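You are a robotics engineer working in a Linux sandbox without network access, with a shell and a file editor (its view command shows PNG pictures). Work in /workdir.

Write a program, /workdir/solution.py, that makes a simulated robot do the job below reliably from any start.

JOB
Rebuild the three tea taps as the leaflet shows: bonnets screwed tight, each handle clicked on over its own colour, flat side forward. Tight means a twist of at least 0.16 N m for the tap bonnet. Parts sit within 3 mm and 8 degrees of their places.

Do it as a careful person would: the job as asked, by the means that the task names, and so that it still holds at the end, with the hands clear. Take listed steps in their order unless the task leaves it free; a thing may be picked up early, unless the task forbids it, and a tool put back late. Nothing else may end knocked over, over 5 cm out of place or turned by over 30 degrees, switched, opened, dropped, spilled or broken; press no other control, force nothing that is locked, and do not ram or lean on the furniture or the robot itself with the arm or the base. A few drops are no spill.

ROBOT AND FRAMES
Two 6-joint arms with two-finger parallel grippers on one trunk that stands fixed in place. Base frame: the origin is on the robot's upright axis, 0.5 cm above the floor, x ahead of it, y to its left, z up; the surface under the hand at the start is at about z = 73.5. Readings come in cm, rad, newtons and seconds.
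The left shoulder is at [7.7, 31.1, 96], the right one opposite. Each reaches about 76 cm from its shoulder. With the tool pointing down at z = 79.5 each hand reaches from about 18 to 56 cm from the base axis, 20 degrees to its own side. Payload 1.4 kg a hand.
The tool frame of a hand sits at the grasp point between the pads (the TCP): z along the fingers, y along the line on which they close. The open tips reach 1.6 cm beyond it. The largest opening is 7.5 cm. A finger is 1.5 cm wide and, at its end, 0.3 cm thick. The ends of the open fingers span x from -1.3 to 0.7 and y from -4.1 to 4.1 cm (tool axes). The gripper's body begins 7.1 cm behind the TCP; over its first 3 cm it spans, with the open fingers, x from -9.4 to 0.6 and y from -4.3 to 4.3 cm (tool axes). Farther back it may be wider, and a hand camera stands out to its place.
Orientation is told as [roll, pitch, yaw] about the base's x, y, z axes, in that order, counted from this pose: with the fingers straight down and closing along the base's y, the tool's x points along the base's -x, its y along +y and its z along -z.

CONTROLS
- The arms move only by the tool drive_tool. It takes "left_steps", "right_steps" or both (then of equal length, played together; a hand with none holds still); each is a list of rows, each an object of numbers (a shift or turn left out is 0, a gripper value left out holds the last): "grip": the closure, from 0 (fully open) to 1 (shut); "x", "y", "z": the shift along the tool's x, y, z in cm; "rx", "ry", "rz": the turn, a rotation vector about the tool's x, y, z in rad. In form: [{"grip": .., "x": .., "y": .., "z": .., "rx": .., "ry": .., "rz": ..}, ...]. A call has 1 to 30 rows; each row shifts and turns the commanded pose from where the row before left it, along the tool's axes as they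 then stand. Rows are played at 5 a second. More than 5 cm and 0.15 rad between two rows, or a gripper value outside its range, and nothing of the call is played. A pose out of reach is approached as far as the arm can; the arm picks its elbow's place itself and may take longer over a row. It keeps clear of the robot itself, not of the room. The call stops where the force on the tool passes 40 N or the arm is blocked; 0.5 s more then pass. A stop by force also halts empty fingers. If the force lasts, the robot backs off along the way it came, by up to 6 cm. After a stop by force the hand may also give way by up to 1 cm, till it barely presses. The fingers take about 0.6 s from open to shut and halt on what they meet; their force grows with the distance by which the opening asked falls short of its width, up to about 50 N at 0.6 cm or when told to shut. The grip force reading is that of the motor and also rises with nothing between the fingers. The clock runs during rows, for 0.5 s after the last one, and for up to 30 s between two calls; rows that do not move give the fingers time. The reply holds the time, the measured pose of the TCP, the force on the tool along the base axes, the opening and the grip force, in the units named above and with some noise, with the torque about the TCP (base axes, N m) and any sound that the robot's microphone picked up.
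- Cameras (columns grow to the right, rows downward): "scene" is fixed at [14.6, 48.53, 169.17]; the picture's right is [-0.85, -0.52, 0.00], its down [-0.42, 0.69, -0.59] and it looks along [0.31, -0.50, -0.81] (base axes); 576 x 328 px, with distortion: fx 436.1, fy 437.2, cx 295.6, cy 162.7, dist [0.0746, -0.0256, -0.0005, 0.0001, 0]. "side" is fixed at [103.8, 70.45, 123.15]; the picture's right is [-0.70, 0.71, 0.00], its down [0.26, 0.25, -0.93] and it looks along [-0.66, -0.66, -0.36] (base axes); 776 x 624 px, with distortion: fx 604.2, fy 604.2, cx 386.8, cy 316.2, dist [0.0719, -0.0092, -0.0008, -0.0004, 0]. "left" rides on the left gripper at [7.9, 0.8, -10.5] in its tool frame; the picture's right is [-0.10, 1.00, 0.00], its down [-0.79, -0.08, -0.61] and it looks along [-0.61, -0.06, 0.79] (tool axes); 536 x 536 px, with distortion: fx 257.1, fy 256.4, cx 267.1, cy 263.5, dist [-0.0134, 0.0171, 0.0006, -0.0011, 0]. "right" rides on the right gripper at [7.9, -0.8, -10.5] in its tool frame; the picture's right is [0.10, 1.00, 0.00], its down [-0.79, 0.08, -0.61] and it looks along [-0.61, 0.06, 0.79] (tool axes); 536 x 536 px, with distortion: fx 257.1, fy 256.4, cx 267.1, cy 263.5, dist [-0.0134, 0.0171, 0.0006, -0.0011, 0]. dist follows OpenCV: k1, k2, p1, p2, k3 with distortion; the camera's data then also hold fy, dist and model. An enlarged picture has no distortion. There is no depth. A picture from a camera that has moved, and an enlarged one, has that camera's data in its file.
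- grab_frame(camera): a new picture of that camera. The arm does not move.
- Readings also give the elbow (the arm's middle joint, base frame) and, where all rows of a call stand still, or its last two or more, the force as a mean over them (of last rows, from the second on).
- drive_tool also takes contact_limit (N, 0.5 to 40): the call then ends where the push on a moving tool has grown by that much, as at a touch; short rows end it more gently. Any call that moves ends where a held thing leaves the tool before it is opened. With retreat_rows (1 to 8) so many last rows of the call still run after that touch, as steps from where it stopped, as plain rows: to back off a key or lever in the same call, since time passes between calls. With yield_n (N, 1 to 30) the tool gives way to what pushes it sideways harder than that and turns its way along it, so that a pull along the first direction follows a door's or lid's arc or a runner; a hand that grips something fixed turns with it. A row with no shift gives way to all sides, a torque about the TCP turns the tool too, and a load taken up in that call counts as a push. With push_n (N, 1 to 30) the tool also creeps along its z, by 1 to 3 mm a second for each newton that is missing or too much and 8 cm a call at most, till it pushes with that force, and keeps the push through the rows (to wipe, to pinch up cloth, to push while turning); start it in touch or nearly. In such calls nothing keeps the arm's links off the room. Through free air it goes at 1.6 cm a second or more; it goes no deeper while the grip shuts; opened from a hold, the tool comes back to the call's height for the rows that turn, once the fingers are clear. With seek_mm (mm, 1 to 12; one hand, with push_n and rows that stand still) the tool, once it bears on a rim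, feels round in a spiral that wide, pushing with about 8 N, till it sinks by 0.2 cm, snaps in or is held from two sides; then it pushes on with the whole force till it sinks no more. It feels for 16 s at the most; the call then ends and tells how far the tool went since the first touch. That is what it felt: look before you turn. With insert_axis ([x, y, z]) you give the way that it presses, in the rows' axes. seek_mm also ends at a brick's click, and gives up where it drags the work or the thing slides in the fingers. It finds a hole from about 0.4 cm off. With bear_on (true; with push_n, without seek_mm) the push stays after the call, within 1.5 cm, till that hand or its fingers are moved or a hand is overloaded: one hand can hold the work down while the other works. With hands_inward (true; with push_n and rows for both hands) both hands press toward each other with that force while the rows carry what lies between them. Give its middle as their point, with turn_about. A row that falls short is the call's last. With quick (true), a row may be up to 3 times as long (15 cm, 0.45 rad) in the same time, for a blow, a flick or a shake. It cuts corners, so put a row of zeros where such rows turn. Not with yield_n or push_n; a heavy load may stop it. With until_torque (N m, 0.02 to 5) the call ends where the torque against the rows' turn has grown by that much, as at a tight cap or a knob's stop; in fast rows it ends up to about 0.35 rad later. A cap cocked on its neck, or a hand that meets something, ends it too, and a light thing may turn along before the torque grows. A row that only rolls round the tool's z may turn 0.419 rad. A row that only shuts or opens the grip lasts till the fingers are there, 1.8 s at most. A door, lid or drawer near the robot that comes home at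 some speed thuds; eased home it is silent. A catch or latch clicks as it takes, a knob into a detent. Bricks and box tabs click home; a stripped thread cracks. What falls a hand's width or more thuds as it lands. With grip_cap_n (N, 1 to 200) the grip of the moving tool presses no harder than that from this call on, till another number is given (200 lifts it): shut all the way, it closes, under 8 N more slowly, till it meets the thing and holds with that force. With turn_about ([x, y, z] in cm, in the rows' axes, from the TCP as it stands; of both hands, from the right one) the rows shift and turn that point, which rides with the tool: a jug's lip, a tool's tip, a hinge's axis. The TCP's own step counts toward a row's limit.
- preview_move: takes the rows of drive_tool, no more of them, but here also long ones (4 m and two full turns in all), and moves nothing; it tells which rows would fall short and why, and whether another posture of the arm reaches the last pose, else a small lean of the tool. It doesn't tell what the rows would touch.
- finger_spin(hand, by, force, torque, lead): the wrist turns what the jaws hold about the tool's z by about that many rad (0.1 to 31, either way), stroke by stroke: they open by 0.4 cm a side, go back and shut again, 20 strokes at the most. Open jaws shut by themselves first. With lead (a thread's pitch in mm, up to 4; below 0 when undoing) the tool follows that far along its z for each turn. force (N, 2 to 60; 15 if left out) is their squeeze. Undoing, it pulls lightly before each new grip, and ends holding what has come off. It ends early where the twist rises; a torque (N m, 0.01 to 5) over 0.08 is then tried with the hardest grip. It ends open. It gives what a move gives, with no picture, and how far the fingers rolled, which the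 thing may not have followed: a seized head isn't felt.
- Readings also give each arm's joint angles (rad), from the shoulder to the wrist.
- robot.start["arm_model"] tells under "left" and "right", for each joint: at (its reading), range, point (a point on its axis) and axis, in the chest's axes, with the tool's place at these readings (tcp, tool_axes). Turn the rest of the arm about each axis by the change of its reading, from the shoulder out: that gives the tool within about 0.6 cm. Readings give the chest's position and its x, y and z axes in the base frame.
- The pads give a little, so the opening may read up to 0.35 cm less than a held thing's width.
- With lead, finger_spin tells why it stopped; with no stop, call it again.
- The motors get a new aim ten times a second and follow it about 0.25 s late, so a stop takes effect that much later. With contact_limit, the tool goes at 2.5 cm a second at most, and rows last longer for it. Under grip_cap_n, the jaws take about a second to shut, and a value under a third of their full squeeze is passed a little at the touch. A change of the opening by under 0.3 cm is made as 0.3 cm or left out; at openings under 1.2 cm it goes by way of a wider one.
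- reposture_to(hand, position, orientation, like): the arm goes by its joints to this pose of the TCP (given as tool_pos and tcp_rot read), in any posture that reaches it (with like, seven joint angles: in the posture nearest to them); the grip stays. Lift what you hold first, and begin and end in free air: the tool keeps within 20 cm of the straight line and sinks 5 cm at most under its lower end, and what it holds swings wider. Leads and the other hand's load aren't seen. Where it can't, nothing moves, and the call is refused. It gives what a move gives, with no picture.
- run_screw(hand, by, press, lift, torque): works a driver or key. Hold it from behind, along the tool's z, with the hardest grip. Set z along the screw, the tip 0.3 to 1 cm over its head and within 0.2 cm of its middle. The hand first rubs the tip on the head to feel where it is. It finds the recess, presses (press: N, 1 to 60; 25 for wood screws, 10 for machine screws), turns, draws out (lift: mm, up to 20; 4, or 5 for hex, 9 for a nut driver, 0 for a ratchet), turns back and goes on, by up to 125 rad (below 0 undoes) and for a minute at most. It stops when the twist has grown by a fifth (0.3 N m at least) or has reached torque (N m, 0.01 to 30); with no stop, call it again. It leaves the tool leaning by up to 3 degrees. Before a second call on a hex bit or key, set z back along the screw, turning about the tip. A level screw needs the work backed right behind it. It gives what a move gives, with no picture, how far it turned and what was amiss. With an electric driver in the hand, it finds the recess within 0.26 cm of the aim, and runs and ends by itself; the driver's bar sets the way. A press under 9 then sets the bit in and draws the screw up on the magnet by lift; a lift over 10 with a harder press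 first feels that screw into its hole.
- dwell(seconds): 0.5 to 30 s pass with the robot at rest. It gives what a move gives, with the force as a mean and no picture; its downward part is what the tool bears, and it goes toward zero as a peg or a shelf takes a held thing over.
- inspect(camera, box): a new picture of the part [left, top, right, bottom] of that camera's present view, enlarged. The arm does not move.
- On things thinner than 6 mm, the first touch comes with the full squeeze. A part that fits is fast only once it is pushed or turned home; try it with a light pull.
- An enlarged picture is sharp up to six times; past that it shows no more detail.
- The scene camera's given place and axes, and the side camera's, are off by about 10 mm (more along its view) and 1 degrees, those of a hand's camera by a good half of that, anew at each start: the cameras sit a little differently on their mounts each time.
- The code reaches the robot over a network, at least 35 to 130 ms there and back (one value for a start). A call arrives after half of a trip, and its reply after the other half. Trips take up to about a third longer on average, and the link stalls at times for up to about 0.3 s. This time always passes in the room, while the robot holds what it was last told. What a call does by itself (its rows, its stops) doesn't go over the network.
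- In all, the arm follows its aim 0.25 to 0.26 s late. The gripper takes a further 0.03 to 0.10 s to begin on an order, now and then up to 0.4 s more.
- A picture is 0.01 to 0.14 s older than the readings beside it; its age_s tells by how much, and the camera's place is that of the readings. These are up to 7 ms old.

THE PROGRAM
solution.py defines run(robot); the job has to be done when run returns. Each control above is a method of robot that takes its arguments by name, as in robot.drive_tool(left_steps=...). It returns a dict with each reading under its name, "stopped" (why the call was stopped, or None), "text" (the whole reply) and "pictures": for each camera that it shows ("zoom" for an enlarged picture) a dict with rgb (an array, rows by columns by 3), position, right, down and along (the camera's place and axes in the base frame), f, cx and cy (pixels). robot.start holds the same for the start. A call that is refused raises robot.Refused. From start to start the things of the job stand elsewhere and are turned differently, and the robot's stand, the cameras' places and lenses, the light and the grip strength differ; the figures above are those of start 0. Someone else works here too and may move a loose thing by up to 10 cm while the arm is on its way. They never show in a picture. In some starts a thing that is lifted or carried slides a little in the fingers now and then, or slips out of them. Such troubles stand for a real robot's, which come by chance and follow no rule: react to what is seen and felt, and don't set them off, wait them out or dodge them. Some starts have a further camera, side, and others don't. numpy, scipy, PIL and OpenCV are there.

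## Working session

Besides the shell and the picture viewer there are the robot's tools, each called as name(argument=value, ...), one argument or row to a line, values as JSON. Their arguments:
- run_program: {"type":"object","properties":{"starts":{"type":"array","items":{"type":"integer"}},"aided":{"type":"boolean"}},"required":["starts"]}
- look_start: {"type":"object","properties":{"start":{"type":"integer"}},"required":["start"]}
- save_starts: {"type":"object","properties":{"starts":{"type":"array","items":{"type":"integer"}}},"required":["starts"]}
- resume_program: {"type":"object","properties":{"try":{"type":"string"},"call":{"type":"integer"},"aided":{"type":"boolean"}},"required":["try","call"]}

Start 0 reads:
time: 0.0
left_tool_pos: [26.65, 46.11, 99.23]
left_tcp_rot: [0.014, 0.002, 0.004]
left_ft_force: [-0.3, -0.1, -0.5]
left_ft_torque: [-0.03, -0.02, -0.02]
left_grip_width: 7.5
left_gripper_force: 0.1
left_joint angles: [-0.565, 0.093, 0.0, 1.681, 1.363, 1.583, -0.562]
left_elbow: [9.72, 32.38, 122.3]
right_tool_pos: [26.23, -46.75, 99.15]
right_tcp_rot: [-0.016, 0.0, -0.003]
right_ft_force: [-0.3, 0.1, 0.0]
right_ft_torque: [0.01, -0.02, 0.02]
right_grip_width: 7.5
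right_gripper_force: 0.1
right_joint angles: [-0.59, 0.091, 0.0, 1.684, 1.358, 1.583, -0.586]
right_elbow: [9.59, -32.4, 122.3]
chest position: [0.0, 0.0, 96.0]
chest axes: [[1.0, -0.0002, 0.0], [0.0002, 1.0, 0.0], [0.0, 0.0, 1.0]]
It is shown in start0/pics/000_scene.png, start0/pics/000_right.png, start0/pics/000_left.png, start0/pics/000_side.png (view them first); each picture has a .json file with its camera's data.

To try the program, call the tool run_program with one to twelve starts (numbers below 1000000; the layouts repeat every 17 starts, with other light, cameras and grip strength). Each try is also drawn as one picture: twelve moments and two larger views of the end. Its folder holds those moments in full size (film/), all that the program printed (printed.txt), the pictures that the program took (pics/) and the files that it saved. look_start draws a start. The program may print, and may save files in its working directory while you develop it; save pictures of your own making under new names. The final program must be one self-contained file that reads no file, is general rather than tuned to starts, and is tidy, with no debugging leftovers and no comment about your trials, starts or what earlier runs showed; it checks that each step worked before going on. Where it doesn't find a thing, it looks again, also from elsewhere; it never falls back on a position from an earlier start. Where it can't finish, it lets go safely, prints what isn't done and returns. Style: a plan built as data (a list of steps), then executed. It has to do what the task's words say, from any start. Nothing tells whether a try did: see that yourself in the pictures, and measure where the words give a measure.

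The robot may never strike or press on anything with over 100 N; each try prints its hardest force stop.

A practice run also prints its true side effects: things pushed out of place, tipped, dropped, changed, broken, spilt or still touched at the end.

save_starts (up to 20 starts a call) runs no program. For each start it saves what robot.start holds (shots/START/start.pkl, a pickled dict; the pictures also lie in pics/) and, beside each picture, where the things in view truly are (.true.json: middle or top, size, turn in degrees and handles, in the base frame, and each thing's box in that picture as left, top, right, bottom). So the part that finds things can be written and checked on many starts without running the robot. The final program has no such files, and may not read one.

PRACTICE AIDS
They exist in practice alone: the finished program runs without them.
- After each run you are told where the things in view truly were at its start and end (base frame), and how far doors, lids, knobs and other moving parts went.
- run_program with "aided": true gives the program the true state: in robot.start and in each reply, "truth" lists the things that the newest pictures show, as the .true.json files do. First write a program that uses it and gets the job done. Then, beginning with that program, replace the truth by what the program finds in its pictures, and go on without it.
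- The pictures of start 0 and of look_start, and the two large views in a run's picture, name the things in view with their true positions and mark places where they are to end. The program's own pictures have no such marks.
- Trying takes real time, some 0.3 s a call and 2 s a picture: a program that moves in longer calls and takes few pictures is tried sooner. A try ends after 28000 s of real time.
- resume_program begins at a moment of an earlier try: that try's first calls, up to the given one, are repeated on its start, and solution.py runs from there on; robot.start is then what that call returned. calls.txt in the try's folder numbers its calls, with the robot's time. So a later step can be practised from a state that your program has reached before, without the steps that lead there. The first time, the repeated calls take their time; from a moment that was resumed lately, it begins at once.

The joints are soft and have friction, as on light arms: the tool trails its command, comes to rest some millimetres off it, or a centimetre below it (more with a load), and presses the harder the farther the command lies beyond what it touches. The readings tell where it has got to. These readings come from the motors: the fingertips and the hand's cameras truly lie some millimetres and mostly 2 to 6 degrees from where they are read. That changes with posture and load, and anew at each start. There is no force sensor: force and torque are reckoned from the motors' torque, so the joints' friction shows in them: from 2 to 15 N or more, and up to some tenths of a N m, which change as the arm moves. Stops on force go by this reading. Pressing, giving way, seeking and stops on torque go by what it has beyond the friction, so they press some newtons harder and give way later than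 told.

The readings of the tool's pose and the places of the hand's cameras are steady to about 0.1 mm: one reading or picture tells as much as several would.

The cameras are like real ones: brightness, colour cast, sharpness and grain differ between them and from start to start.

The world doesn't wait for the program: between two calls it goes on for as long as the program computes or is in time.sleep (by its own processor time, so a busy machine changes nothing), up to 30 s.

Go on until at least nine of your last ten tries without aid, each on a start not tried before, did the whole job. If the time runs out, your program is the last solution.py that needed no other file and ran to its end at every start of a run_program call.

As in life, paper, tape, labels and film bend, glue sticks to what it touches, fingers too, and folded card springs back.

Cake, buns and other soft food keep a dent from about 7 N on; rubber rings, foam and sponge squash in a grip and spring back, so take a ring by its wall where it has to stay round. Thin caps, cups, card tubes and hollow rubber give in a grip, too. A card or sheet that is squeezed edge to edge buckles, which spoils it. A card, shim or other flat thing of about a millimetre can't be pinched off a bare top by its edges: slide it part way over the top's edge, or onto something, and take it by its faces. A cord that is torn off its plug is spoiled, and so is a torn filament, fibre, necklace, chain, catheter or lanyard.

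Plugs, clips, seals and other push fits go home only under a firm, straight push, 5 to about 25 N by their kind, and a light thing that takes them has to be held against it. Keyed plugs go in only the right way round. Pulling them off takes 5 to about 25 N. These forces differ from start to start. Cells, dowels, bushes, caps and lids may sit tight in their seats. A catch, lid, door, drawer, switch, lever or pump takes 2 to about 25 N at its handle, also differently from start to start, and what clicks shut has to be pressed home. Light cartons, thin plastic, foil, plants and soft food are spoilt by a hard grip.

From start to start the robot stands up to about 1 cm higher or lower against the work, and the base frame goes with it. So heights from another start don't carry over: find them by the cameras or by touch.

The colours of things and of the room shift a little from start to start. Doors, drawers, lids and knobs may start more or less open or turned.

```bash
cd /workdir; ls -laR . | head -50; cat start0/pics/*.json; nproc; free -g; python3 -V
```

```text
.:
total 16
drwxr-xr-x  4 agent agent 4096 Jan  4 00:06 .
drwxr-xr-x 22 root  root  4096 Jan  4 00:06 ..
drwxr-xr-x  2 agent agent 4096 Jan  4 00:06 pics
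drwxr-xr-x  3 agent agent 4096 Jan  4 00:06 start0

./pics:
total 8
drwxr-xr-x 2 agent agent 4096 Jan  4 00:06 .
drwxr-xr-x 4 agent agent 4096 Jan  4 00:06 ..

./start0:
total 12
drwxr-xr-x 3 agent agent 4096 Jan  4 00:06 .
drwxr-xr-x 4 agent agent 4096 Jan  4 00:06 ..
drwxr-xr-x 2 agent agent 4096 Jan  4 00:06 pics

./start0/pics:
total 1856
drwxr-xr-x 2 agent agent   4096 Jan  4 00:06 .
drwxr-xr-x 3 agent agent   4096 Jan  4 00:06 ..
-rw-r--r-- 1 agent agent    275 Jan  1  1970 000_left.json
-rw-r--r-- 1 agent agent 364768 Jan  1  1970 000_left.png
-rw-r--r-- 1 agent agent    274 Jan  1  1970 000_right.json
-rw-r--r-- 1 agent agent 427626 Jan  1  1970 000_right.png
-rw-r--r-- 1 agent agent    274 Jan  1  1970 000_scene.json
-rw-r--r-- 1 agent agent 302979 Jan  1  1970 000_scene.png
-rw-r--r-- 1 agent agent    276 Jan  1  1970 000_side.json
-rw-r--r-- 1 agent agent 771664 Jan  1  1970 000_side.png
{"position": [18.73, 46.85, 109.74], "right": [0.0941, 0.9955, 0.0126], "down": [0.7889, -0.0823, 0.609], "along": [0.6072, -0.0473, -0.7931], "f": 257.1, "cx": 267.1, "cy": 263.5, "fy": 256.4, "dist": [-0.0134, 0.0171, 0.0006, -0.0011, 0], "model": "radial", "age_s": 0.086}{"position": [18.2, -47.34, 109.64], "right": [-0.0939, 0.9955, -0.0153], "down": [0.7879, 0.0838, 0.61], "along": [0.6086, 0.0453, -0.7923], "f": 257.1, "cx": 267.1, "cy": 263.5, "fy": 256.4, "dist": [-0.0134, 0.0171, 0.0006, -0.0011, 0], "model": "radial", "age_s": 0.067}{"position": [14.6, 48.53, 169.17], "right": [-0.8515, -0.5244, 0.0], "down": [-0.4231, 0.6871, -0.5907], "along": [0.3097, -0.503, -0.8069], "f": 436.1, "cx": 295.6, "cy": 162.7, "fy": 437.2, "dist": [0.0746, -0.0256, -0.0005, 0.0001, 0], "model": "radial", "age_s": 0.079}{"position": [103.8, 70.45, 123.15], "right": [-0.7044, 0.7098, 0.0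], "down": [0.2558, 0.2538, -0.9328], "along": [-0.6621, -0.6571, -0.3604], "f": 604.2, "cx": 386.8, "cy": 316.2, "fy": 604.2, "dist": [0.0719, -0.0092, -0.0008, -0.0004, 0], "model": "radial", "age_s": 0.098}2
               total        used        free      shared  buff/cache   available
Mem:               3           0           3           0           0           3
Swap:              0           0           0
Python 3.13.15
```

View /workdir/start0/pics/000_scene.png

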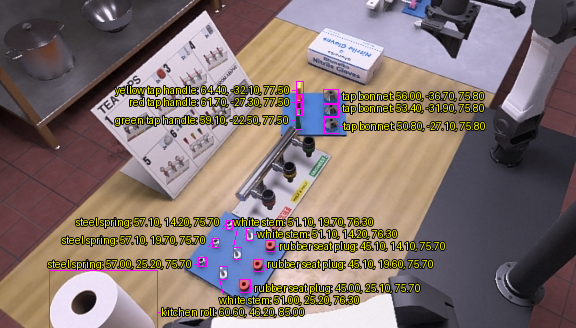

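View /workdir/start0/pics/000_right.png

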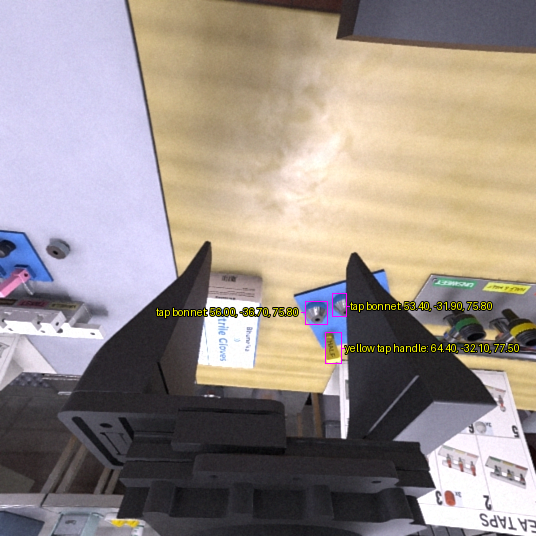

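View /workdir/start0/pics/000_left.png

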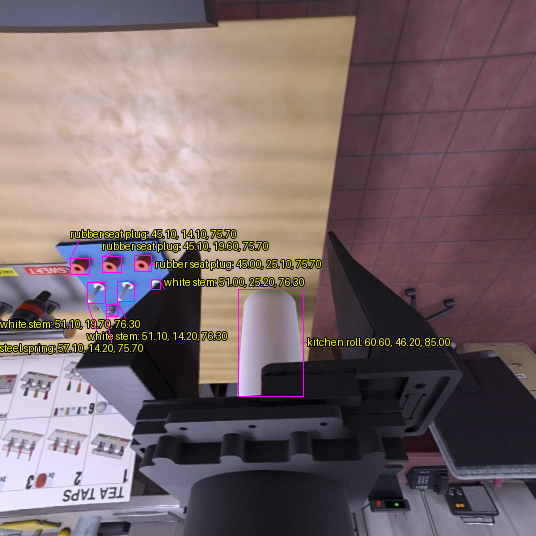

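View /workdir/start0/pics/000_side.png

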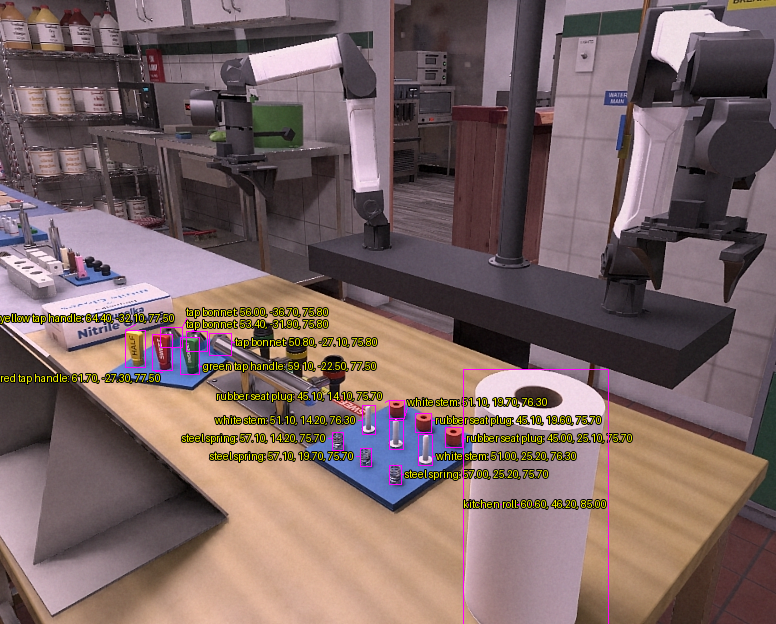

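save_starts(
  starts=[0,1,2,3,4,5,6,7,8,9,10,11,12,13,14,15,16],
)

```text
shots/0: start.pkl, pics/000_scene.true.json, pics/000_right.true.json, pics/000_left.true.json, pics/000_side.true.json
shots/1: start.pkl, pics/000_scene.true.json, pics/000_right.true.json, pics/000_left.true.json, pics/000_side.true.json
shots/2: start.pkl, pics/000_scene.true.json, pics/000_right.true.json, pics/000_left.true.json, pics/000_side.true.json
shots/3: start.pkl, pics/000_scene.true.json, pics/000_right.true.json, pics/000_left.true.json, pics/000_side.true.json
shots/4: start.pkl, pics/000_scene.true.json, pics/000_right.true.json, pics/000_left.true.json, pics/000_side.true.json
shots/5: start.pkl, pics/000_scene.true.json, pics/000_right.true.json, pics/000_left.true.json, pics/000_side.true.json
shots/6: start.pkl, pics/000_scene.true.json, pics/000_right.true.json, pics/000_left.true.json, pics/000_side.true.json
shots/7: start.pkl, pics/000_scene.true.json, pics/000_right.true.json, pics/000_left.true.json, pics/000_side.true.json
shots/8: start.pkl, pics/000_scene.true.json, pics/000_right.true.json, pics/000_left.true.json, pics/000_side.true.json
shots/9: start.pkl, pics/000_scene.true.json, pics/000_right.true.json, pics/000_left.true.json, pics/000_side.true.json
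shots/10: start.pkl, pics/000_scene.true.json, pics/000_right.true.json, pics/000_left.true.json, pics/000_side.true.json
shots/11: start.pkl, pics/000_scene.true.json, pics/000_right.true.json, pics/000_left.true.json, pics/000_side.true.json
shots/12: start.pkl, pics/000_scene.true.json, pics/000_right.true.json, pics/000_left.true.json, pics/000_side.true.json
shots/13: start.pkl, pics/000_scene.true.json, pics/000_right.true.json, pics/000_left.true.json, pics/000_side.true.json
shots/14: start.pkl, pics/000_scene.true.json, pics/000_right.true.json, pics/000_left.true.json, pics/000_side.true.json
shots/15: start.pkl, pics/000_scene.true.json, pics/000_right.true.json, pics/000_left.true.json, pics/000_side.true.json
shots/16: start.pkl, pics/000_scene.true.json, pics/000_right.true.json, pics/000_left.true.json, pics/000_side.true.json
```

```bash
cd /workdir; cat > solution.py <<'E'
import numpy as np
from PIL import Image
def run(robot):
    s=robot.start
    for k,v in s.items():
        if k!='pictures': print(k, repr(v))
    print([m for m in dir(robot)])
    def z(cam,box,n):
        r=robot.inspect(camera=cam,box=box)
        p=r['pictures']['zoom']
        print(n,{k:(v if k!='rgb' else v.shape) for k,v in p.items()}, r['text'], r.keys())
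    z('scene',[90,0,250,200],'leaf')
    z('scene',[230,120,330,220],'taps')
    z('scene',[190,210,290,310],'mat')
    z('scene',[280,70,360,150],'mat2')
    z('left',[0,360,150,510],'leaf')
    z('right',[400,380,536,536],'leaf')
    z('side',[200,300,380,440],'taps')
    z('side',[110,300,240,400],'taps')
    z('side',[320,380,480,510],'taps')
E
```

```text
(no output)
```

run_program(
  starts=[0],
  aided=true,
)

```text
start 0: the program ran to its end; ended at 1 s after 9 calls; force stops 0; side effects: none; picture: runs/002_start0/film.png
truly, at the start (base frame, cm): rubber seat plug middle [45.0, 25.1, 75.7], turned -89.0 degrees; white stem middle [51.0, 25.2, 76.3], turned -89.0 degrees; steel spring middle [57.0, 25.2, 75.7], turned -89.0 degrees; rubber seat plug middle [45.1, 19.6, 75.7], turned -89.0 degrees; white stem middle [51.1, 19.7, 76.3], turned -89.0 degrees; steel spring middle [57.1, 19.7, 75.7], turned -89.0 degrees; rubber seat plug middle [45.1, 14.1, 75.7], turned -89.0 degrees; white stem middle [51.1, 14.2, 76.3], turned -89.0 degrees; steel spring middle [57.1, 14.2, 75.7], turned -89.0 degrees; tap bonnet middle [50.8, -27.1, 75.8], turned -61.0 degrees; red tap handle middle [61.7, -27.3, 77.5], turned -61.0 degrees; tap bonnet middle [53.4, -31.9, 75.8], turned -61.0 degrees; yellow tap handle middle [64.4, -32.1, 77.5], turned -61.0 degrees; tap bonnet middle [56.0, -36.7, 75.8], turned -61.0 degrees; green tap handle middle [59.1, -22.5, 77.5], turned -61.0 degrees; kitchen roll middle [60.6, 46.2, 85.0], turned -91.0 degrees
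truly, at the end (base frame, cm): rubber seat plug middle [45.0, 25.1, 75.7], turned -89.0 degrees; white stem middle [51.0, 25.2, 76.3], turned -89.0 degrees; steel spring middle [57.0, 25.2, 75.7], turned -89.0 degrees; rubber seat plug middle [45.1, 19.6, 75.7], turned -89.0 degrees; white stem middle [51.1, 19.7, 76.3], turned -89.0 degrees; steel spring middle [57.1, 19.7, 75.7], turned -89.0 degrees; rubber seat plug middle [45.1, 14.1, 75.7], turned -89.0 degrees; white stem middle [51.1, 14.2, 76.3], turned -89.0 degrees; steel spring middle [57.1, 14.2, 75.7], turned -89.0 degrees; tap bonnet middle [50.8, -27.1, 75.8], turned -61.0 degrees; red tap handle middle [61.7, -27.3, 77.5], turned -61.0 degrees; tap bonnet middle [53.4, -31.9, 75.8], turned -61.0 degrees; yellow tap handle middle [64.4, -32.1, 77.5], turned -61.0 degrees; tap bonnet middle [56.0, -36.7, 75.8], turned -61.0 degrees; green tap handle middle [59.1, -22.5, 77.5], turned -61.0 degrees; kitchen roll middle [60.6, 46.2, 85.0], turned -91.0 degrees
an f, cx and cy of its own', 'truth', 'pictures'])
mat2 {'position': array([ 14.6 ,  48.53, 169.17]), 'right': array([-0.8515, -0.5244,  0.    ]), 'down': array([-0.4231,  0.6871, -0.5907]), 'along': array([ 0.3097, -0.503 , -0.8069]), 'f': 1791.3, 'cx': 188.0, 'cy': 378.1, 'age_s': 0.075, 'rgb': (326, 576, 3)} 4.11 times; it has an f, cx and cy of its own dict_keys(['stopped', 'text', '4.11 times; it has an f, cx and cy of its own', 'truth', 'pictures'])
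leaf {'position': array([ 18.73,  46.85, 109.74]), 'right': array([0.0943, 0.9954, 0.0128]), 'down': array([ 0.789 , -0.0826,  0.6089]), 'along': array([ 0.6071, -0.0473, -0.7933]), 'f': 922.2, 'cx': 948.7, 'cy': -342.6, 'age_s': 0.078, 'rgb': (536, 536, 3)} 3.59 times; it has an f, cx and cy of its own dict_keys(['stopped', 'text', '3.59 times; it has an f, cx and cy of its own', 'truth', 'pictures'])
leaf {'position': array([ 18.22, -47.34, 109.64]), 'right': array([-0.0946,  0.9954, -0.0156]), 'down': array([0.788 , 0.0844, 0.6098]), 'along': array([ 0.6084,  0.0455, -0.7924]), 'f': 895.8, 'cx': -418.0, 'cy': -402.7, 'age_s': 0.099, 'rgb': (536, 536, 3)} 3.48 times; it has an f, cx and cy of its own dict_keys(['stopped', 'text', '3.48 times; it has an f, cx and cy of its own', 'truth', 'pictures'])
taps {'position': array([103.8 ,  70.45, 123.15]), 'right': array([-0.7044,  0.7098,  0.    ]), 'down': array([ 0.2558,  0.2538, -0.9328]), 'along': array([-0.6621, -0.6571, -0.3604]), 'f': 2624.0, 'cx': 805.2, 'cy': 81.1, 'age_s': 0.07, 'rgb': (628, 776, 3)} 4.34 times; it has an f, cx and cy of its own dict_keys(['stopped', 'text', '4.34 times; it has an f, cx and cy of its own', 'truth', 'pictures'])
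taps {'position': array([103.8 ,  70.45, 123.15]), 'right': array([-0.7044,  0.7098,  0.    ]), 'down': array([ 0.2558,  0.2538, -0.9328]), 'along': array([-0.6621, -0.6571, -0.3604]), 'f': 3698.3, 'cx': 1669.2, 'cy': 108.4, 'age_s': 0.076, 'rgb': (628, 776, 3)} 6.12 times; it has an f, cx and cy of its own dict_keys(['stopped', 'text', '6.12 times; it has an f, cx and cy of its own', 'truth', 'pictures'])
taps {'position': array([103.8 ,  70.45, 123.15]), 'right': array([-0.7044,  0.7098,  0.    ]), 'down': array([ 0.2558,  0.2538, -0.9328]), 'along': array([-0.6621, -0.6571, -0.3604]), 'f': 2936.1, 'cx': 324.0, 'cy': -308.3, 'age_s': 0.093, 'rgb': (628, 776, 3)} 4.86 times; it has an f, cx and cy of its own dict_keys(['stopped', 'text', '4.86 times; it has an f, cx and cy of its own', 'truth', 'pictures'])
```

```bash
cd /workdir; ls -R runs/002_start0; head -c 9000 runs/002_start0/printed.txt; cat shots/0/pics/000_scene.true.json | head -c 3000; cat runs/002_start0/calls.txt
```

```text
runs/002_start0:
calls.txt
film
film.png
pics
printed.txt
solution.py

runs/002_start0/film:
00_0s.png
01_0s.png
02_0s.png
03_0s.png
04_0s.png
05_0s.png
06_1s.png
07_1s.png
08_1s.png
09_1s.png
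10_1s.png
11_1s.png

runs/002_start0/pics:
000_left.json
000_left.png
000_right.json
000_right.png
000_scene.json
000_scene.png
000_side.json
000_side.png
001_zoom.json
001_zoom.png
002_zoom.json
002_zoom.png
003_zoom.json
003_zoom.png
004_zoom.json
004_zoom.png
005_zoom.json
005_zoom.png
006_zoom.json
006_zoom.png
007_zoom.json
007_zoom.png
008_zoom.json
008_zoom.png
009_zoom.json
009_zoom.png
stopped None
text 'time: 0.0\nleft_tool_pos: [26.65, 46.11, 99.23]\nleft_tcp_rot: [0.014, 0.002, 0.004]\nleft_ft_force: [-0.3, -0.1, -0.5]\nleft_ft_torque: [-0.03, -0.02, -0.02]\nleft_grip_width: 7.5\nleft_gripper_force: 0.1\nleft_joint angles: [-0.565, 0.093, 0.0, 1.681, 1.363, 1.583, -0.562]\nleft_elbow: [9.72, 32.38, 122.3]\nright_tool_pos: [26.23, -46.75, 99.15]\nright_tcp_rot: [-0.016, 0.0, -0.003]\nright_ft_force: [-0.3, 0.1, 0.0]\nright_ft_torque: [0.01, -0.02, 0.02]\nright_grip_width: 7.5\nright_gripper_force: 0.1\nright_joint angles: [-0.59, 0.091, 0.0, 1.684, 1.358, 1.583, -0.586]\nright_elbow: [9.59, -32.4, 122.3]\nchest position: [0.0, 0.0, 96.0]\nchest axes: [[1.0, -0.0002, 0.0], [0.0002, 1.0, 0.0], [0.0, 0.0, 1.0]]'
time 0.0
left_tool_pos [26.65, 46.11, 99.23]
left_tcp_rot [0.014, 0.002, 0.004]
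left_ft_force [-0.3, -0.1, -0.5]
left_ft_torque [-0.03, -0.02, -0.02]
left_grip_width 7.5
left_gripper_force 0.1
left_joint angles [-0.565, 0.093, 0.0, 1.681, 1.363, 1.583, -0.562]
left_elbow [9.72, 32.38, 122.3]
right_tool_pos [26.23, -46.75, 99.15]
right_tcp_rot [-0.016, 0.0, -0.003]
right_ft_force [-0.3, 0.1, 0.0]
right_ft_torque [0.01, -0.02, 0.02]
right_grip_width 7.5
right_gripper_force 0.1
right_joint angles [-0.59, 0.091, 0.0, 1.684, 1.358, 1.583, -0.586]
right_elbow [9.59, -32.4, 122.3]
chest position [0.0, 0.0, 96.0]
chest axes [[1.0, -0.0002, 0.0], [0.0002, 1.0, 0.0], [0.0, 0.0, 1.0]]
truth [{'name': 'rubber seat plug', 'centre': [45.0, 25.1, 75.7], 'size': [2.3, 2.3, 2.0], 'yaw': -89.0, 'tilt': 0, 'foot_top_z': [74.7, 76.7]}, {'name': 'white stem', 'centre': [51.0, 25.2, 76.3], 'size': [1.9, 1.9, 4.8], 'yaw': -89.0, 'tilt': 0, 'foot_top_z': [73.9, 78.7]}, {'name': 'steel spring', 'centre': [57.0, 25.2, 75.7], 'size': [1.5, 1.5, 2.0], 'yaw': -89.0, 'tilt': 0, 'foot_top_z': [74.7, 76.7]}, {'name': 'rubber seat plug', 'centre': [45.1, 19.6, 75.7], 'size': [2.3, 2.3, 2.0], 'yaw': -89.0, 'tilt': 0, 'foot_top_z': [74.7, 76.7]}, {'name': 'white stem', 'centre': [51.1, 19.7, 76.3], 'size': [1.9, 1.9, 4.8], 'yaw': -89.0, 'tilt': 0, 'foot_top_z': [73.9, 78.7]}, {'name': 'steel spring', 'centre': [57.1, 19.7, 75.7], 'size': [1.5, 1.5, 2.0], 'yaw': -89.0, 'tilt': 0, 'foot_top_z': [74.7, 76.7]}, {'name': 'rubber seat plug', 'centre': [45.1, 14.1, 75.7], 'size': [2.3, 2.3, 2.0], 'yaw': -89.0, 'tilt': 0, 'foot_top_z': [74.7, 76.7]}, {'name': 'white stem', 'centre': [51.1, 14.2, 76.3], 'size': [1.9, 1.9, 4.8], 'yaw': -89.0, 'tilt': 0, 'foot_top_z': [73.9, 78.7]}, {'name': 'steel spring', 'centre': [57.1, 14.2, 75.7], 'size': [1.5, 1.5, 2.0], 'yaw': -89.0, 'tilt': 0, 'foot_top_z':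 [74.7, 76.7]}, {'name': 'tap bonnet', 'centre': [50.8, -27.1, 75.8], 'size': [4.2, 4.2, 3.0], 'yaw': -61.0, 'tilt': 0, 'foot_top_z': [74.3, 77.3]}, {'name': 'red tap handle', 'centre': [61.7, -27.3, 77.5], 'size': [2.9, 1.9, 6.4], 'yaw': -61.0, 'tilt': 0, 'foot_top_z': [74.3, 80.7]}, {'name': 'tap bonnet', 'centre': [53.4, -31.9, 75.8], 'size': [4.2, 4.2, 3.0], 'yaw': -61.0, 'tilt': 0, 'foot_top_z': [74.3, 77.3]}, {'name': 'yellow tap handle', 'centre': [64.4, -32.1, 77.5], 'size': [2.9, 1.9, 6.4], 'yaw': -61.0, 'tilt': 0, 'foot_top_z': [74.3, 80.7]}, {'name': 'tap bonnet', 'centre': [56.0, -36.7, 75.8], 'size': [4.2, 4.2, 3.0], 'yaw': -61.0, 'tilt': 0, 'foot_top_z': [74.3, 77.3]}, {'name': 'green tap handle', 'centre': [59.1, -22.5, 77.5], 'size': [2.9, 1.9, 6.4], 'yaw': -61.0, 'tilt': 0, 'foot_top_z': [74.3, 80.7]}, {'name': 'kitchen roll', 'centre': [60.6, 46.2, 85.0], 'size': [11.2, 11.2, 23.0], 'yaw': -91.0, 'tilt': 0, 'foot_top_z': [73.5, 96.5]}]
arm_model {'left': {'at': [-0.56601, 0.0918, 0.0, 1.6811, 1.3631, 1.58284, -0.56269], 'range': [[-2.58309, 3.01942], [-1.53589, 2.05949], [0.0, 0.0], [0.03491, 3.05433], [-1.53589, 1.53589], [0.03491, 3.10669], [-2.05949, 2.05949]], 'point': [[6.0, 30.0, -4.09], [7.69, 31.07, 0.0], [7.69, 31.07, 0.0], [9.73, 32.37, 26.29], [31.01, 45.88, 27.25], [34.38, 48.03, 19.87], [31.04, 45.95, 16.32]], 'axis': [[0.0, 0.0, -1.0], [-0.5362, 0.8441, 0.0], [0.0, 0.0, 0.0], [-0.5362, 0.8441, 0.0], [-0.5362, 0.8441, 0.0], [0.8441, 0.5362, 0.0058], [0.0016, -0.0132, 0.9999]], 'slides': [False, False, False, False, False, False, False], 'tcp': [26.62, 46.11, 3.23], 'tool_axes': [[-1.0, -0.0034, 0.0015], [-0.0033, 0.9999, 0.0132], [-0.0016, 0.0132, -0.9999]]}, 'right': {'at': [-0.59027, 0.09041, 0.0, 1.68512, 1.35787, 1.58336, -0.58661], 'range':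 [[-2.58309, 3.01942], [-1.53589, 2.05949], [0.0, 0.0], [0.03491, 3.05433], [-1.53589, 1.53589], [0.03491, 3.10669], [-2.05949, 2.05949]], 'point': [[6.0, -30.0, -4.09], [7.66, -31.11, 0.0], [7.66, -31.11, 0.0], [9.64, -32.44, 26.29], [30.59, -46.47, 27.19], [33.92, -48.7, 19.82], [30.64, -46.56, 16.26]], 'axis': [[0.0, 0.0, 1.0], [0.5566, 0.8308, 0.0], [0.0, 0.0, 0.0], [0.5566, 0.8308, 0.0], [0.5566, 0.8308, 0.0], [-0.8308, 0.5565, -0.0084], [0.0, -0.0151, -0.9999]], 'slides': [False, False, False, False, False, False, False], 'tcp': [26.24, -46.74, 3.16], 'tool_axes': [[-1.0, 0.0037, 0.0], [0.0037, 0.9999, -0.0151], [0.0, -0.0151, -0.9999]]}}
['Refused', '__class__', '__copy__', '__deepcopy__', '__delattr__', '__dict__', '__dir__', '__doc__', '__eq__', '__firstlineno__', '__format__', '__ge__', '__getattr__', '__getattribute__', '__getstate__', '__gt__', '__hash__', '__init__', '__init_subclass__', '__le__', '__lt__', '__module__', '__ne__', '__new__', '__reduce__', '__reduce_ex__', '__repr__', '__setattr__', '__sizeof__', '__static_attributes__', '__str__', '__subclasshook__', '__weakref__', '_answer', '_n', 'start']
leaf {'position': array([ 14.6 ,  48.53, 169.17]), 'right': array([-0.8515, -0.5244,  0.    ]), 'down': array([-0.4231,  0.6871, -0.5907]), 'along': array([ 0.3097, -0.503 , -0.8069]), 'f': 720.1, 'cx': 480.9, 'cy': 264.9, 'age_s': 0.089, 'rgb': (326, 576, 3)} 1.65 times; it has an f, cx and cy of its own dict_keys(['stopped', 'text', '1.65 times; it has an f, cx and cy of its own', 'truth', 'pictures'])
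taps {'position': array([ 14.6 ,  48.53, 169.17]), 'right': array([-0.8515, -0.5244,  0.    ]), 'down': array([-0.4231,  0.6871, -0.5907]), 'along': array([ 0.3097, -0.503 , -0.8069]), 'f': 1429.0, 'cx': 338.8, 'cy': 139.3, 'age_s': 0.096, 'rgb': (326, 576, 3)} 3.28 times; it has an f, cx and cy of its own dict_keys(['stopped', 'text', '3.28 times; it has an f, cx and cy of its own', 'truth', 'pictures'])
mat {'position': array([ 14.6 ,  48.53, 169.17]), 'right': array([-0.8515, -0.5244,  0.    ]), 'down': array([-0.4231,  0.6871, -0.5907]), 'along': array([ 0.3097, -0.503 , -0.8069]), 'f': 1439.5, 'cx': 470.6, 'cy': -155.0, 'age_s': 0.069, 'rgb': (326, 576, 3)} 3.30 times; it has an f, cx and cy of its own dict_keys(['stopped', 'text', '3.30 times; it has an f, cx and cy of its own', 'truth', 'pictures'])
mat2 {'position': array([ 14.6 ,  48.53, 169.17]), 'right': array([-0.8515, -0.5244,  0.    ]), 'down': array([-0.4231,  0.6871, -0.5907]), 'along': array([ 0.3097, -0.503 , -0.8069]), 'f': 1791.3, 'cx': 188.0, 'cy': 378.1, 'age_s': 0.075, 'rgb': (326, 576, 3)} 4.11 times; it has an f, cx and cy of its own dict_keys(['stopped', 'text', '4.11 times; it has an f, cx and cy of its own', 'truth', 'pictures'])
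leaf {'position': array([ 18.73,  46.85, 109.74]), 'right': array([0.0943, 0.9954, 0.0128]), 'down': array([ 0.789 , -0.0826,  0.6089]), 'along': array([ 0.6071, -0.0473, -0.7933]), 'f': 922.2, 'cx': 948.7, 'cy': -342.6, 'age_s': 0.078, 'rgb': (536, 536, 3)} 3.59 times; it has an f, cx and cy of its own dict_keys(['stopped', 'text', '3.59 times; it has an f, cx and cy of its own', 'truth', 'pictures'])
leaf {'position': array([ 18.22, -47.34, 109.64]), 'right': array([-0.0946,  0.9954, -0.0156]), 'down': array([0.788 , 0.0844, 0.6098]), 'along': array([ 0.6084,  0.0455, -0.7924]), 'f': 895.8, 'cx': -418.0, 'cy': -402.7, 'age_s': 0.099, 'rgb': (536, 536, 3)} 3.48 times; it has an f, cx and cy of its own dict_keys(['stopped', 'text', '3.48 times; it has an f, cx and cy of its own', 'truth', 'pictures'])
taps {'position': array([103.8 ,  70.45, 123.15]), 'right': array([-0.7044,  0.7098,  0.    ]), 'down': array([ 0.2558,  0.2538, -0.9328]), 'along': array([-0.6621, -0.6571, -0.3604]), 'f': 2624.0, 'cx': 805.2, 'cy': 81.1, 'age_s': 0.07, 'rgb': (628, 776, 3)} 4.34 times; it has an f, cx and cy of its own dict_keys(['stopped', 'text', '4.34 times; it has an f, cx and cy of its own', 'truth', 'pictures'])
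taps {'position': array([103.8 ,  70.45, 123.15]), 'right': array([-0.7044,  0.7098,  0.    ]), 'down': array([ 0.2558,  0.2538, -0.9328]), 'along': array([-0.6621, -0.6571, -0.3604]), 'f': 3698.3, 'cx': 1669.2, 'cy': 108.4, 'age_s': 0.076, 'rgb': (628, 776, 3)} 6.12 times; it has an f, cx and cy of its own dict_keys(['stopped', 'text', '6.12 times; it has an f, cx and cy of its own', 'truth', 'pictures'])
taps {'position': array([103.8 ,  70.45, 123.15]), 'right': array([-0.7044,  0.7098,  0.    ]), 'down': array([ 0.2558,  0.2538, -0.9328]), 'along': array([-0.6621, {"time_s": 0.0, "things": [{"name": "rubber seat plug", "centre": [45.0, 25.1, 75.7], "size": [2.3, 2.3, 2.0], "yaw": -89.0, "tilt": 0, "foot_top_z": [74.7, 76.7], "box": [239, 279, 250, 292]}, {"name": "white stem", "centre": [51.0, 25.2, 76.3], "size": [1.9, 1.9, 4.8], "yaw": -89.0, "tilt": 0, "foot_top_z": [73.9, 78.7], "box": [219, 266, 227, 279]}, {"name": "steel spring", "centre": [57.0, 25.2, 75.7], "size": [1.5, 1.5, 2.0], "yaw": -89.0, "tilt": 0, "foot_top_z": [74.7, 76.7], "box": [198, 257, 206, 266]}, {"name": "rubber seat plug", "centre": [45.1, 19.6, 75.7], "size": [2.3, 2.3, 2.0], "yaw": -89.0, "tilt": 0, "foot_top_z": [74.7, 76.7], "box": [253, 259, 263, 271]}, {"name": "white stem", "centre": [51.1, 19.7, 76.3], "size": [1.9, 1.9, 4.8], "yaw": -89.0, "tilt": 0, "foot_top_z": [73.9, 78.7], "box": [233, 247, 241, 259]}, {"name": "steel spring", "centre": [57.1, 19.7, 75.7], "size": [1.5, 1.5, 2.0], "yaw": -89.0, "tilt": 0, "foot_top_z": [74.7, 76.7], "box": [212, 238, 219, 247]}, {"name": "rubber seat plug", "centre": [45.1, 14.1, 75.7], "size": [2.3, 2.3, 2.0], "yaw": -89.0, "tilt": 0, "foot_top_z": [74.7, 76.7], "box": [265, 240, 275, 251]}, {"name": "white stem", "centre": [51.1, 14.2, 76.3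], "size": [1.9, 1.9, 4.8], "yaw": -89.0, "tilt": 0, "foot_top_z": [73.9, 78.7], "box": [246, 228, 253, 240]}, {"name": "steel spring", "centre": [57.1, 14.2, 75.7], "size": [1.5, 1.5, 2.0], "yaw": -89.0, "tilt": 0, "foot_top_z": [74.7, 76.7], "box": [226, 220, 232, 229]}, {"name": "tap bonnet", "centre": [50.8, -27.1, 75.8], "size": [4.2, 4.2, 3.0], "yaw": -61.0, "tilt": 0, "foot_top_z": [74.3, 77.3], "box": [324, 116, 339, 133]}, {"name": "red tap handle", "centre": [61.7, -27.3, 77.5], "size": [2.9, 1.9, 6.4], "yaw": -61.0, "tilt": 0, "foot_top_z": [74.3, 80.7], "box": [296, 94, 302, 115]}, {"name": "tap bonnet", "centre": [53.4, -31.9, 75.8], "size": [4.2, 4.2, 3.0], "yaw": -61.0, "tilt": 0, "foot_top_z": [74.3, 77.3], "box": [323, 103, 338, 117]}, {"name": "yellow tap handle", "centre": [64.4, -32.1, 77.5], "size": [2.9, 1.9, 6.4], "yaw": -61.0, "tilt": 0, "foot_top_z": [74.3, 80.7], "box": [296, 81, 303, 102]}, {"name": "tap bonnet", "centre": [56.0, -36.7, 75.8], "size": [4.2, 4.2, 3.0], "yaw": -61.0, "tilt": 0, "foot_top_z": [74.3, 77.3], "box": [323, 89, 338, 104]}, {"name": "green tap handle", "centre": [59.1, -22.5, 77.5], "size": [2.9, 1.9, 6.4], "yaw": -61.0, "tilt": 0, "foot_top_z": [74.3, 80.7], "box": [295, 108, 301, 129]}, {"name": "kitchen roll", "centre": [60.6, 46.2, 85.0], "size": [11.2, 11.2, 23.0], "yaw": -91.0, "tilt": 0, "foot_top_z": [73.5, 96.5], "box": [49, 270, 157, 333]}]}1 0.1 s inspect
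2 0.2 s inspect
3 0.4 s inspect
4 0.5 s inspect
5 0.7 s inspect
6 0.8 s inspect
7 0.9 s inspect
8 1.1 s inspect
9 1.2 s inspect
```

```bash
cd /workdir; mkdir -p tmp; cat > mont.py <<'E'
import sys
from PIL import Image
def mont(files,out,cols=3,h=None):
    ims=[Image.open(f).convert('RGB') if isinstance(f,str) else Image.fromarray(f) for f in files]
    if h: ims=[i.resize((int(i.width*h/i.height),h),Image.LANCZOS) for i in ims]
    W=max(i.width for i in ims);H=max(i.height for i in ims)
    rows=(len(ims)+cols-1)//cols
    M=Image.new('RGB',(W*cols,H*rows))
    for k,i in enumerate(ims): M.paste(i,((k%cols)*W,(k//cols)*H))
    M.save(out)
if __name__=='__main__':
    mont(sys.argv[4:],sys.argv[1],int(sys.argv[2]),int(sys.argv[3]) or None)
E
P=runs/002_start0/pics; python3 mont.py tmp/a.png 2 0 $P/00[1-4]_zoom.png; python3 mont.py tmp/b.png 2 0 $P/00[5-6]_zoom.png;python3 mont.py tmp/c.png 2 0 $P/00[7-9]_zoom.png; python3 mont.py tmp/d.png 3 0 $(for i in 0 1 2 3 4 5 6 7 8; do echo shots/$i/pics/000_scene.png; done); python3 mont.py tmp/e.png 3 0 $(for i in 9 10 11 12 13 14 15 16; do echo shots/$i/pics/000_scene.png; done); pip list 2>/dev/null; which gcc g++ cc
```

```text
which: no gcc in (/usr/local/sbin:/usr/local/bin:/usr/sbin:/usr/bin:/sbin:/bin)
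which: no g++ in (/usr/local/sbin:/usr/local/bin:/usr/sbin:/usr/bin:/sbin:/bin)
which: no cc in (/usr/local/sbin:/usr/local/bin:/usr/sbin:/usr/bin:/sbin:/bin)
```

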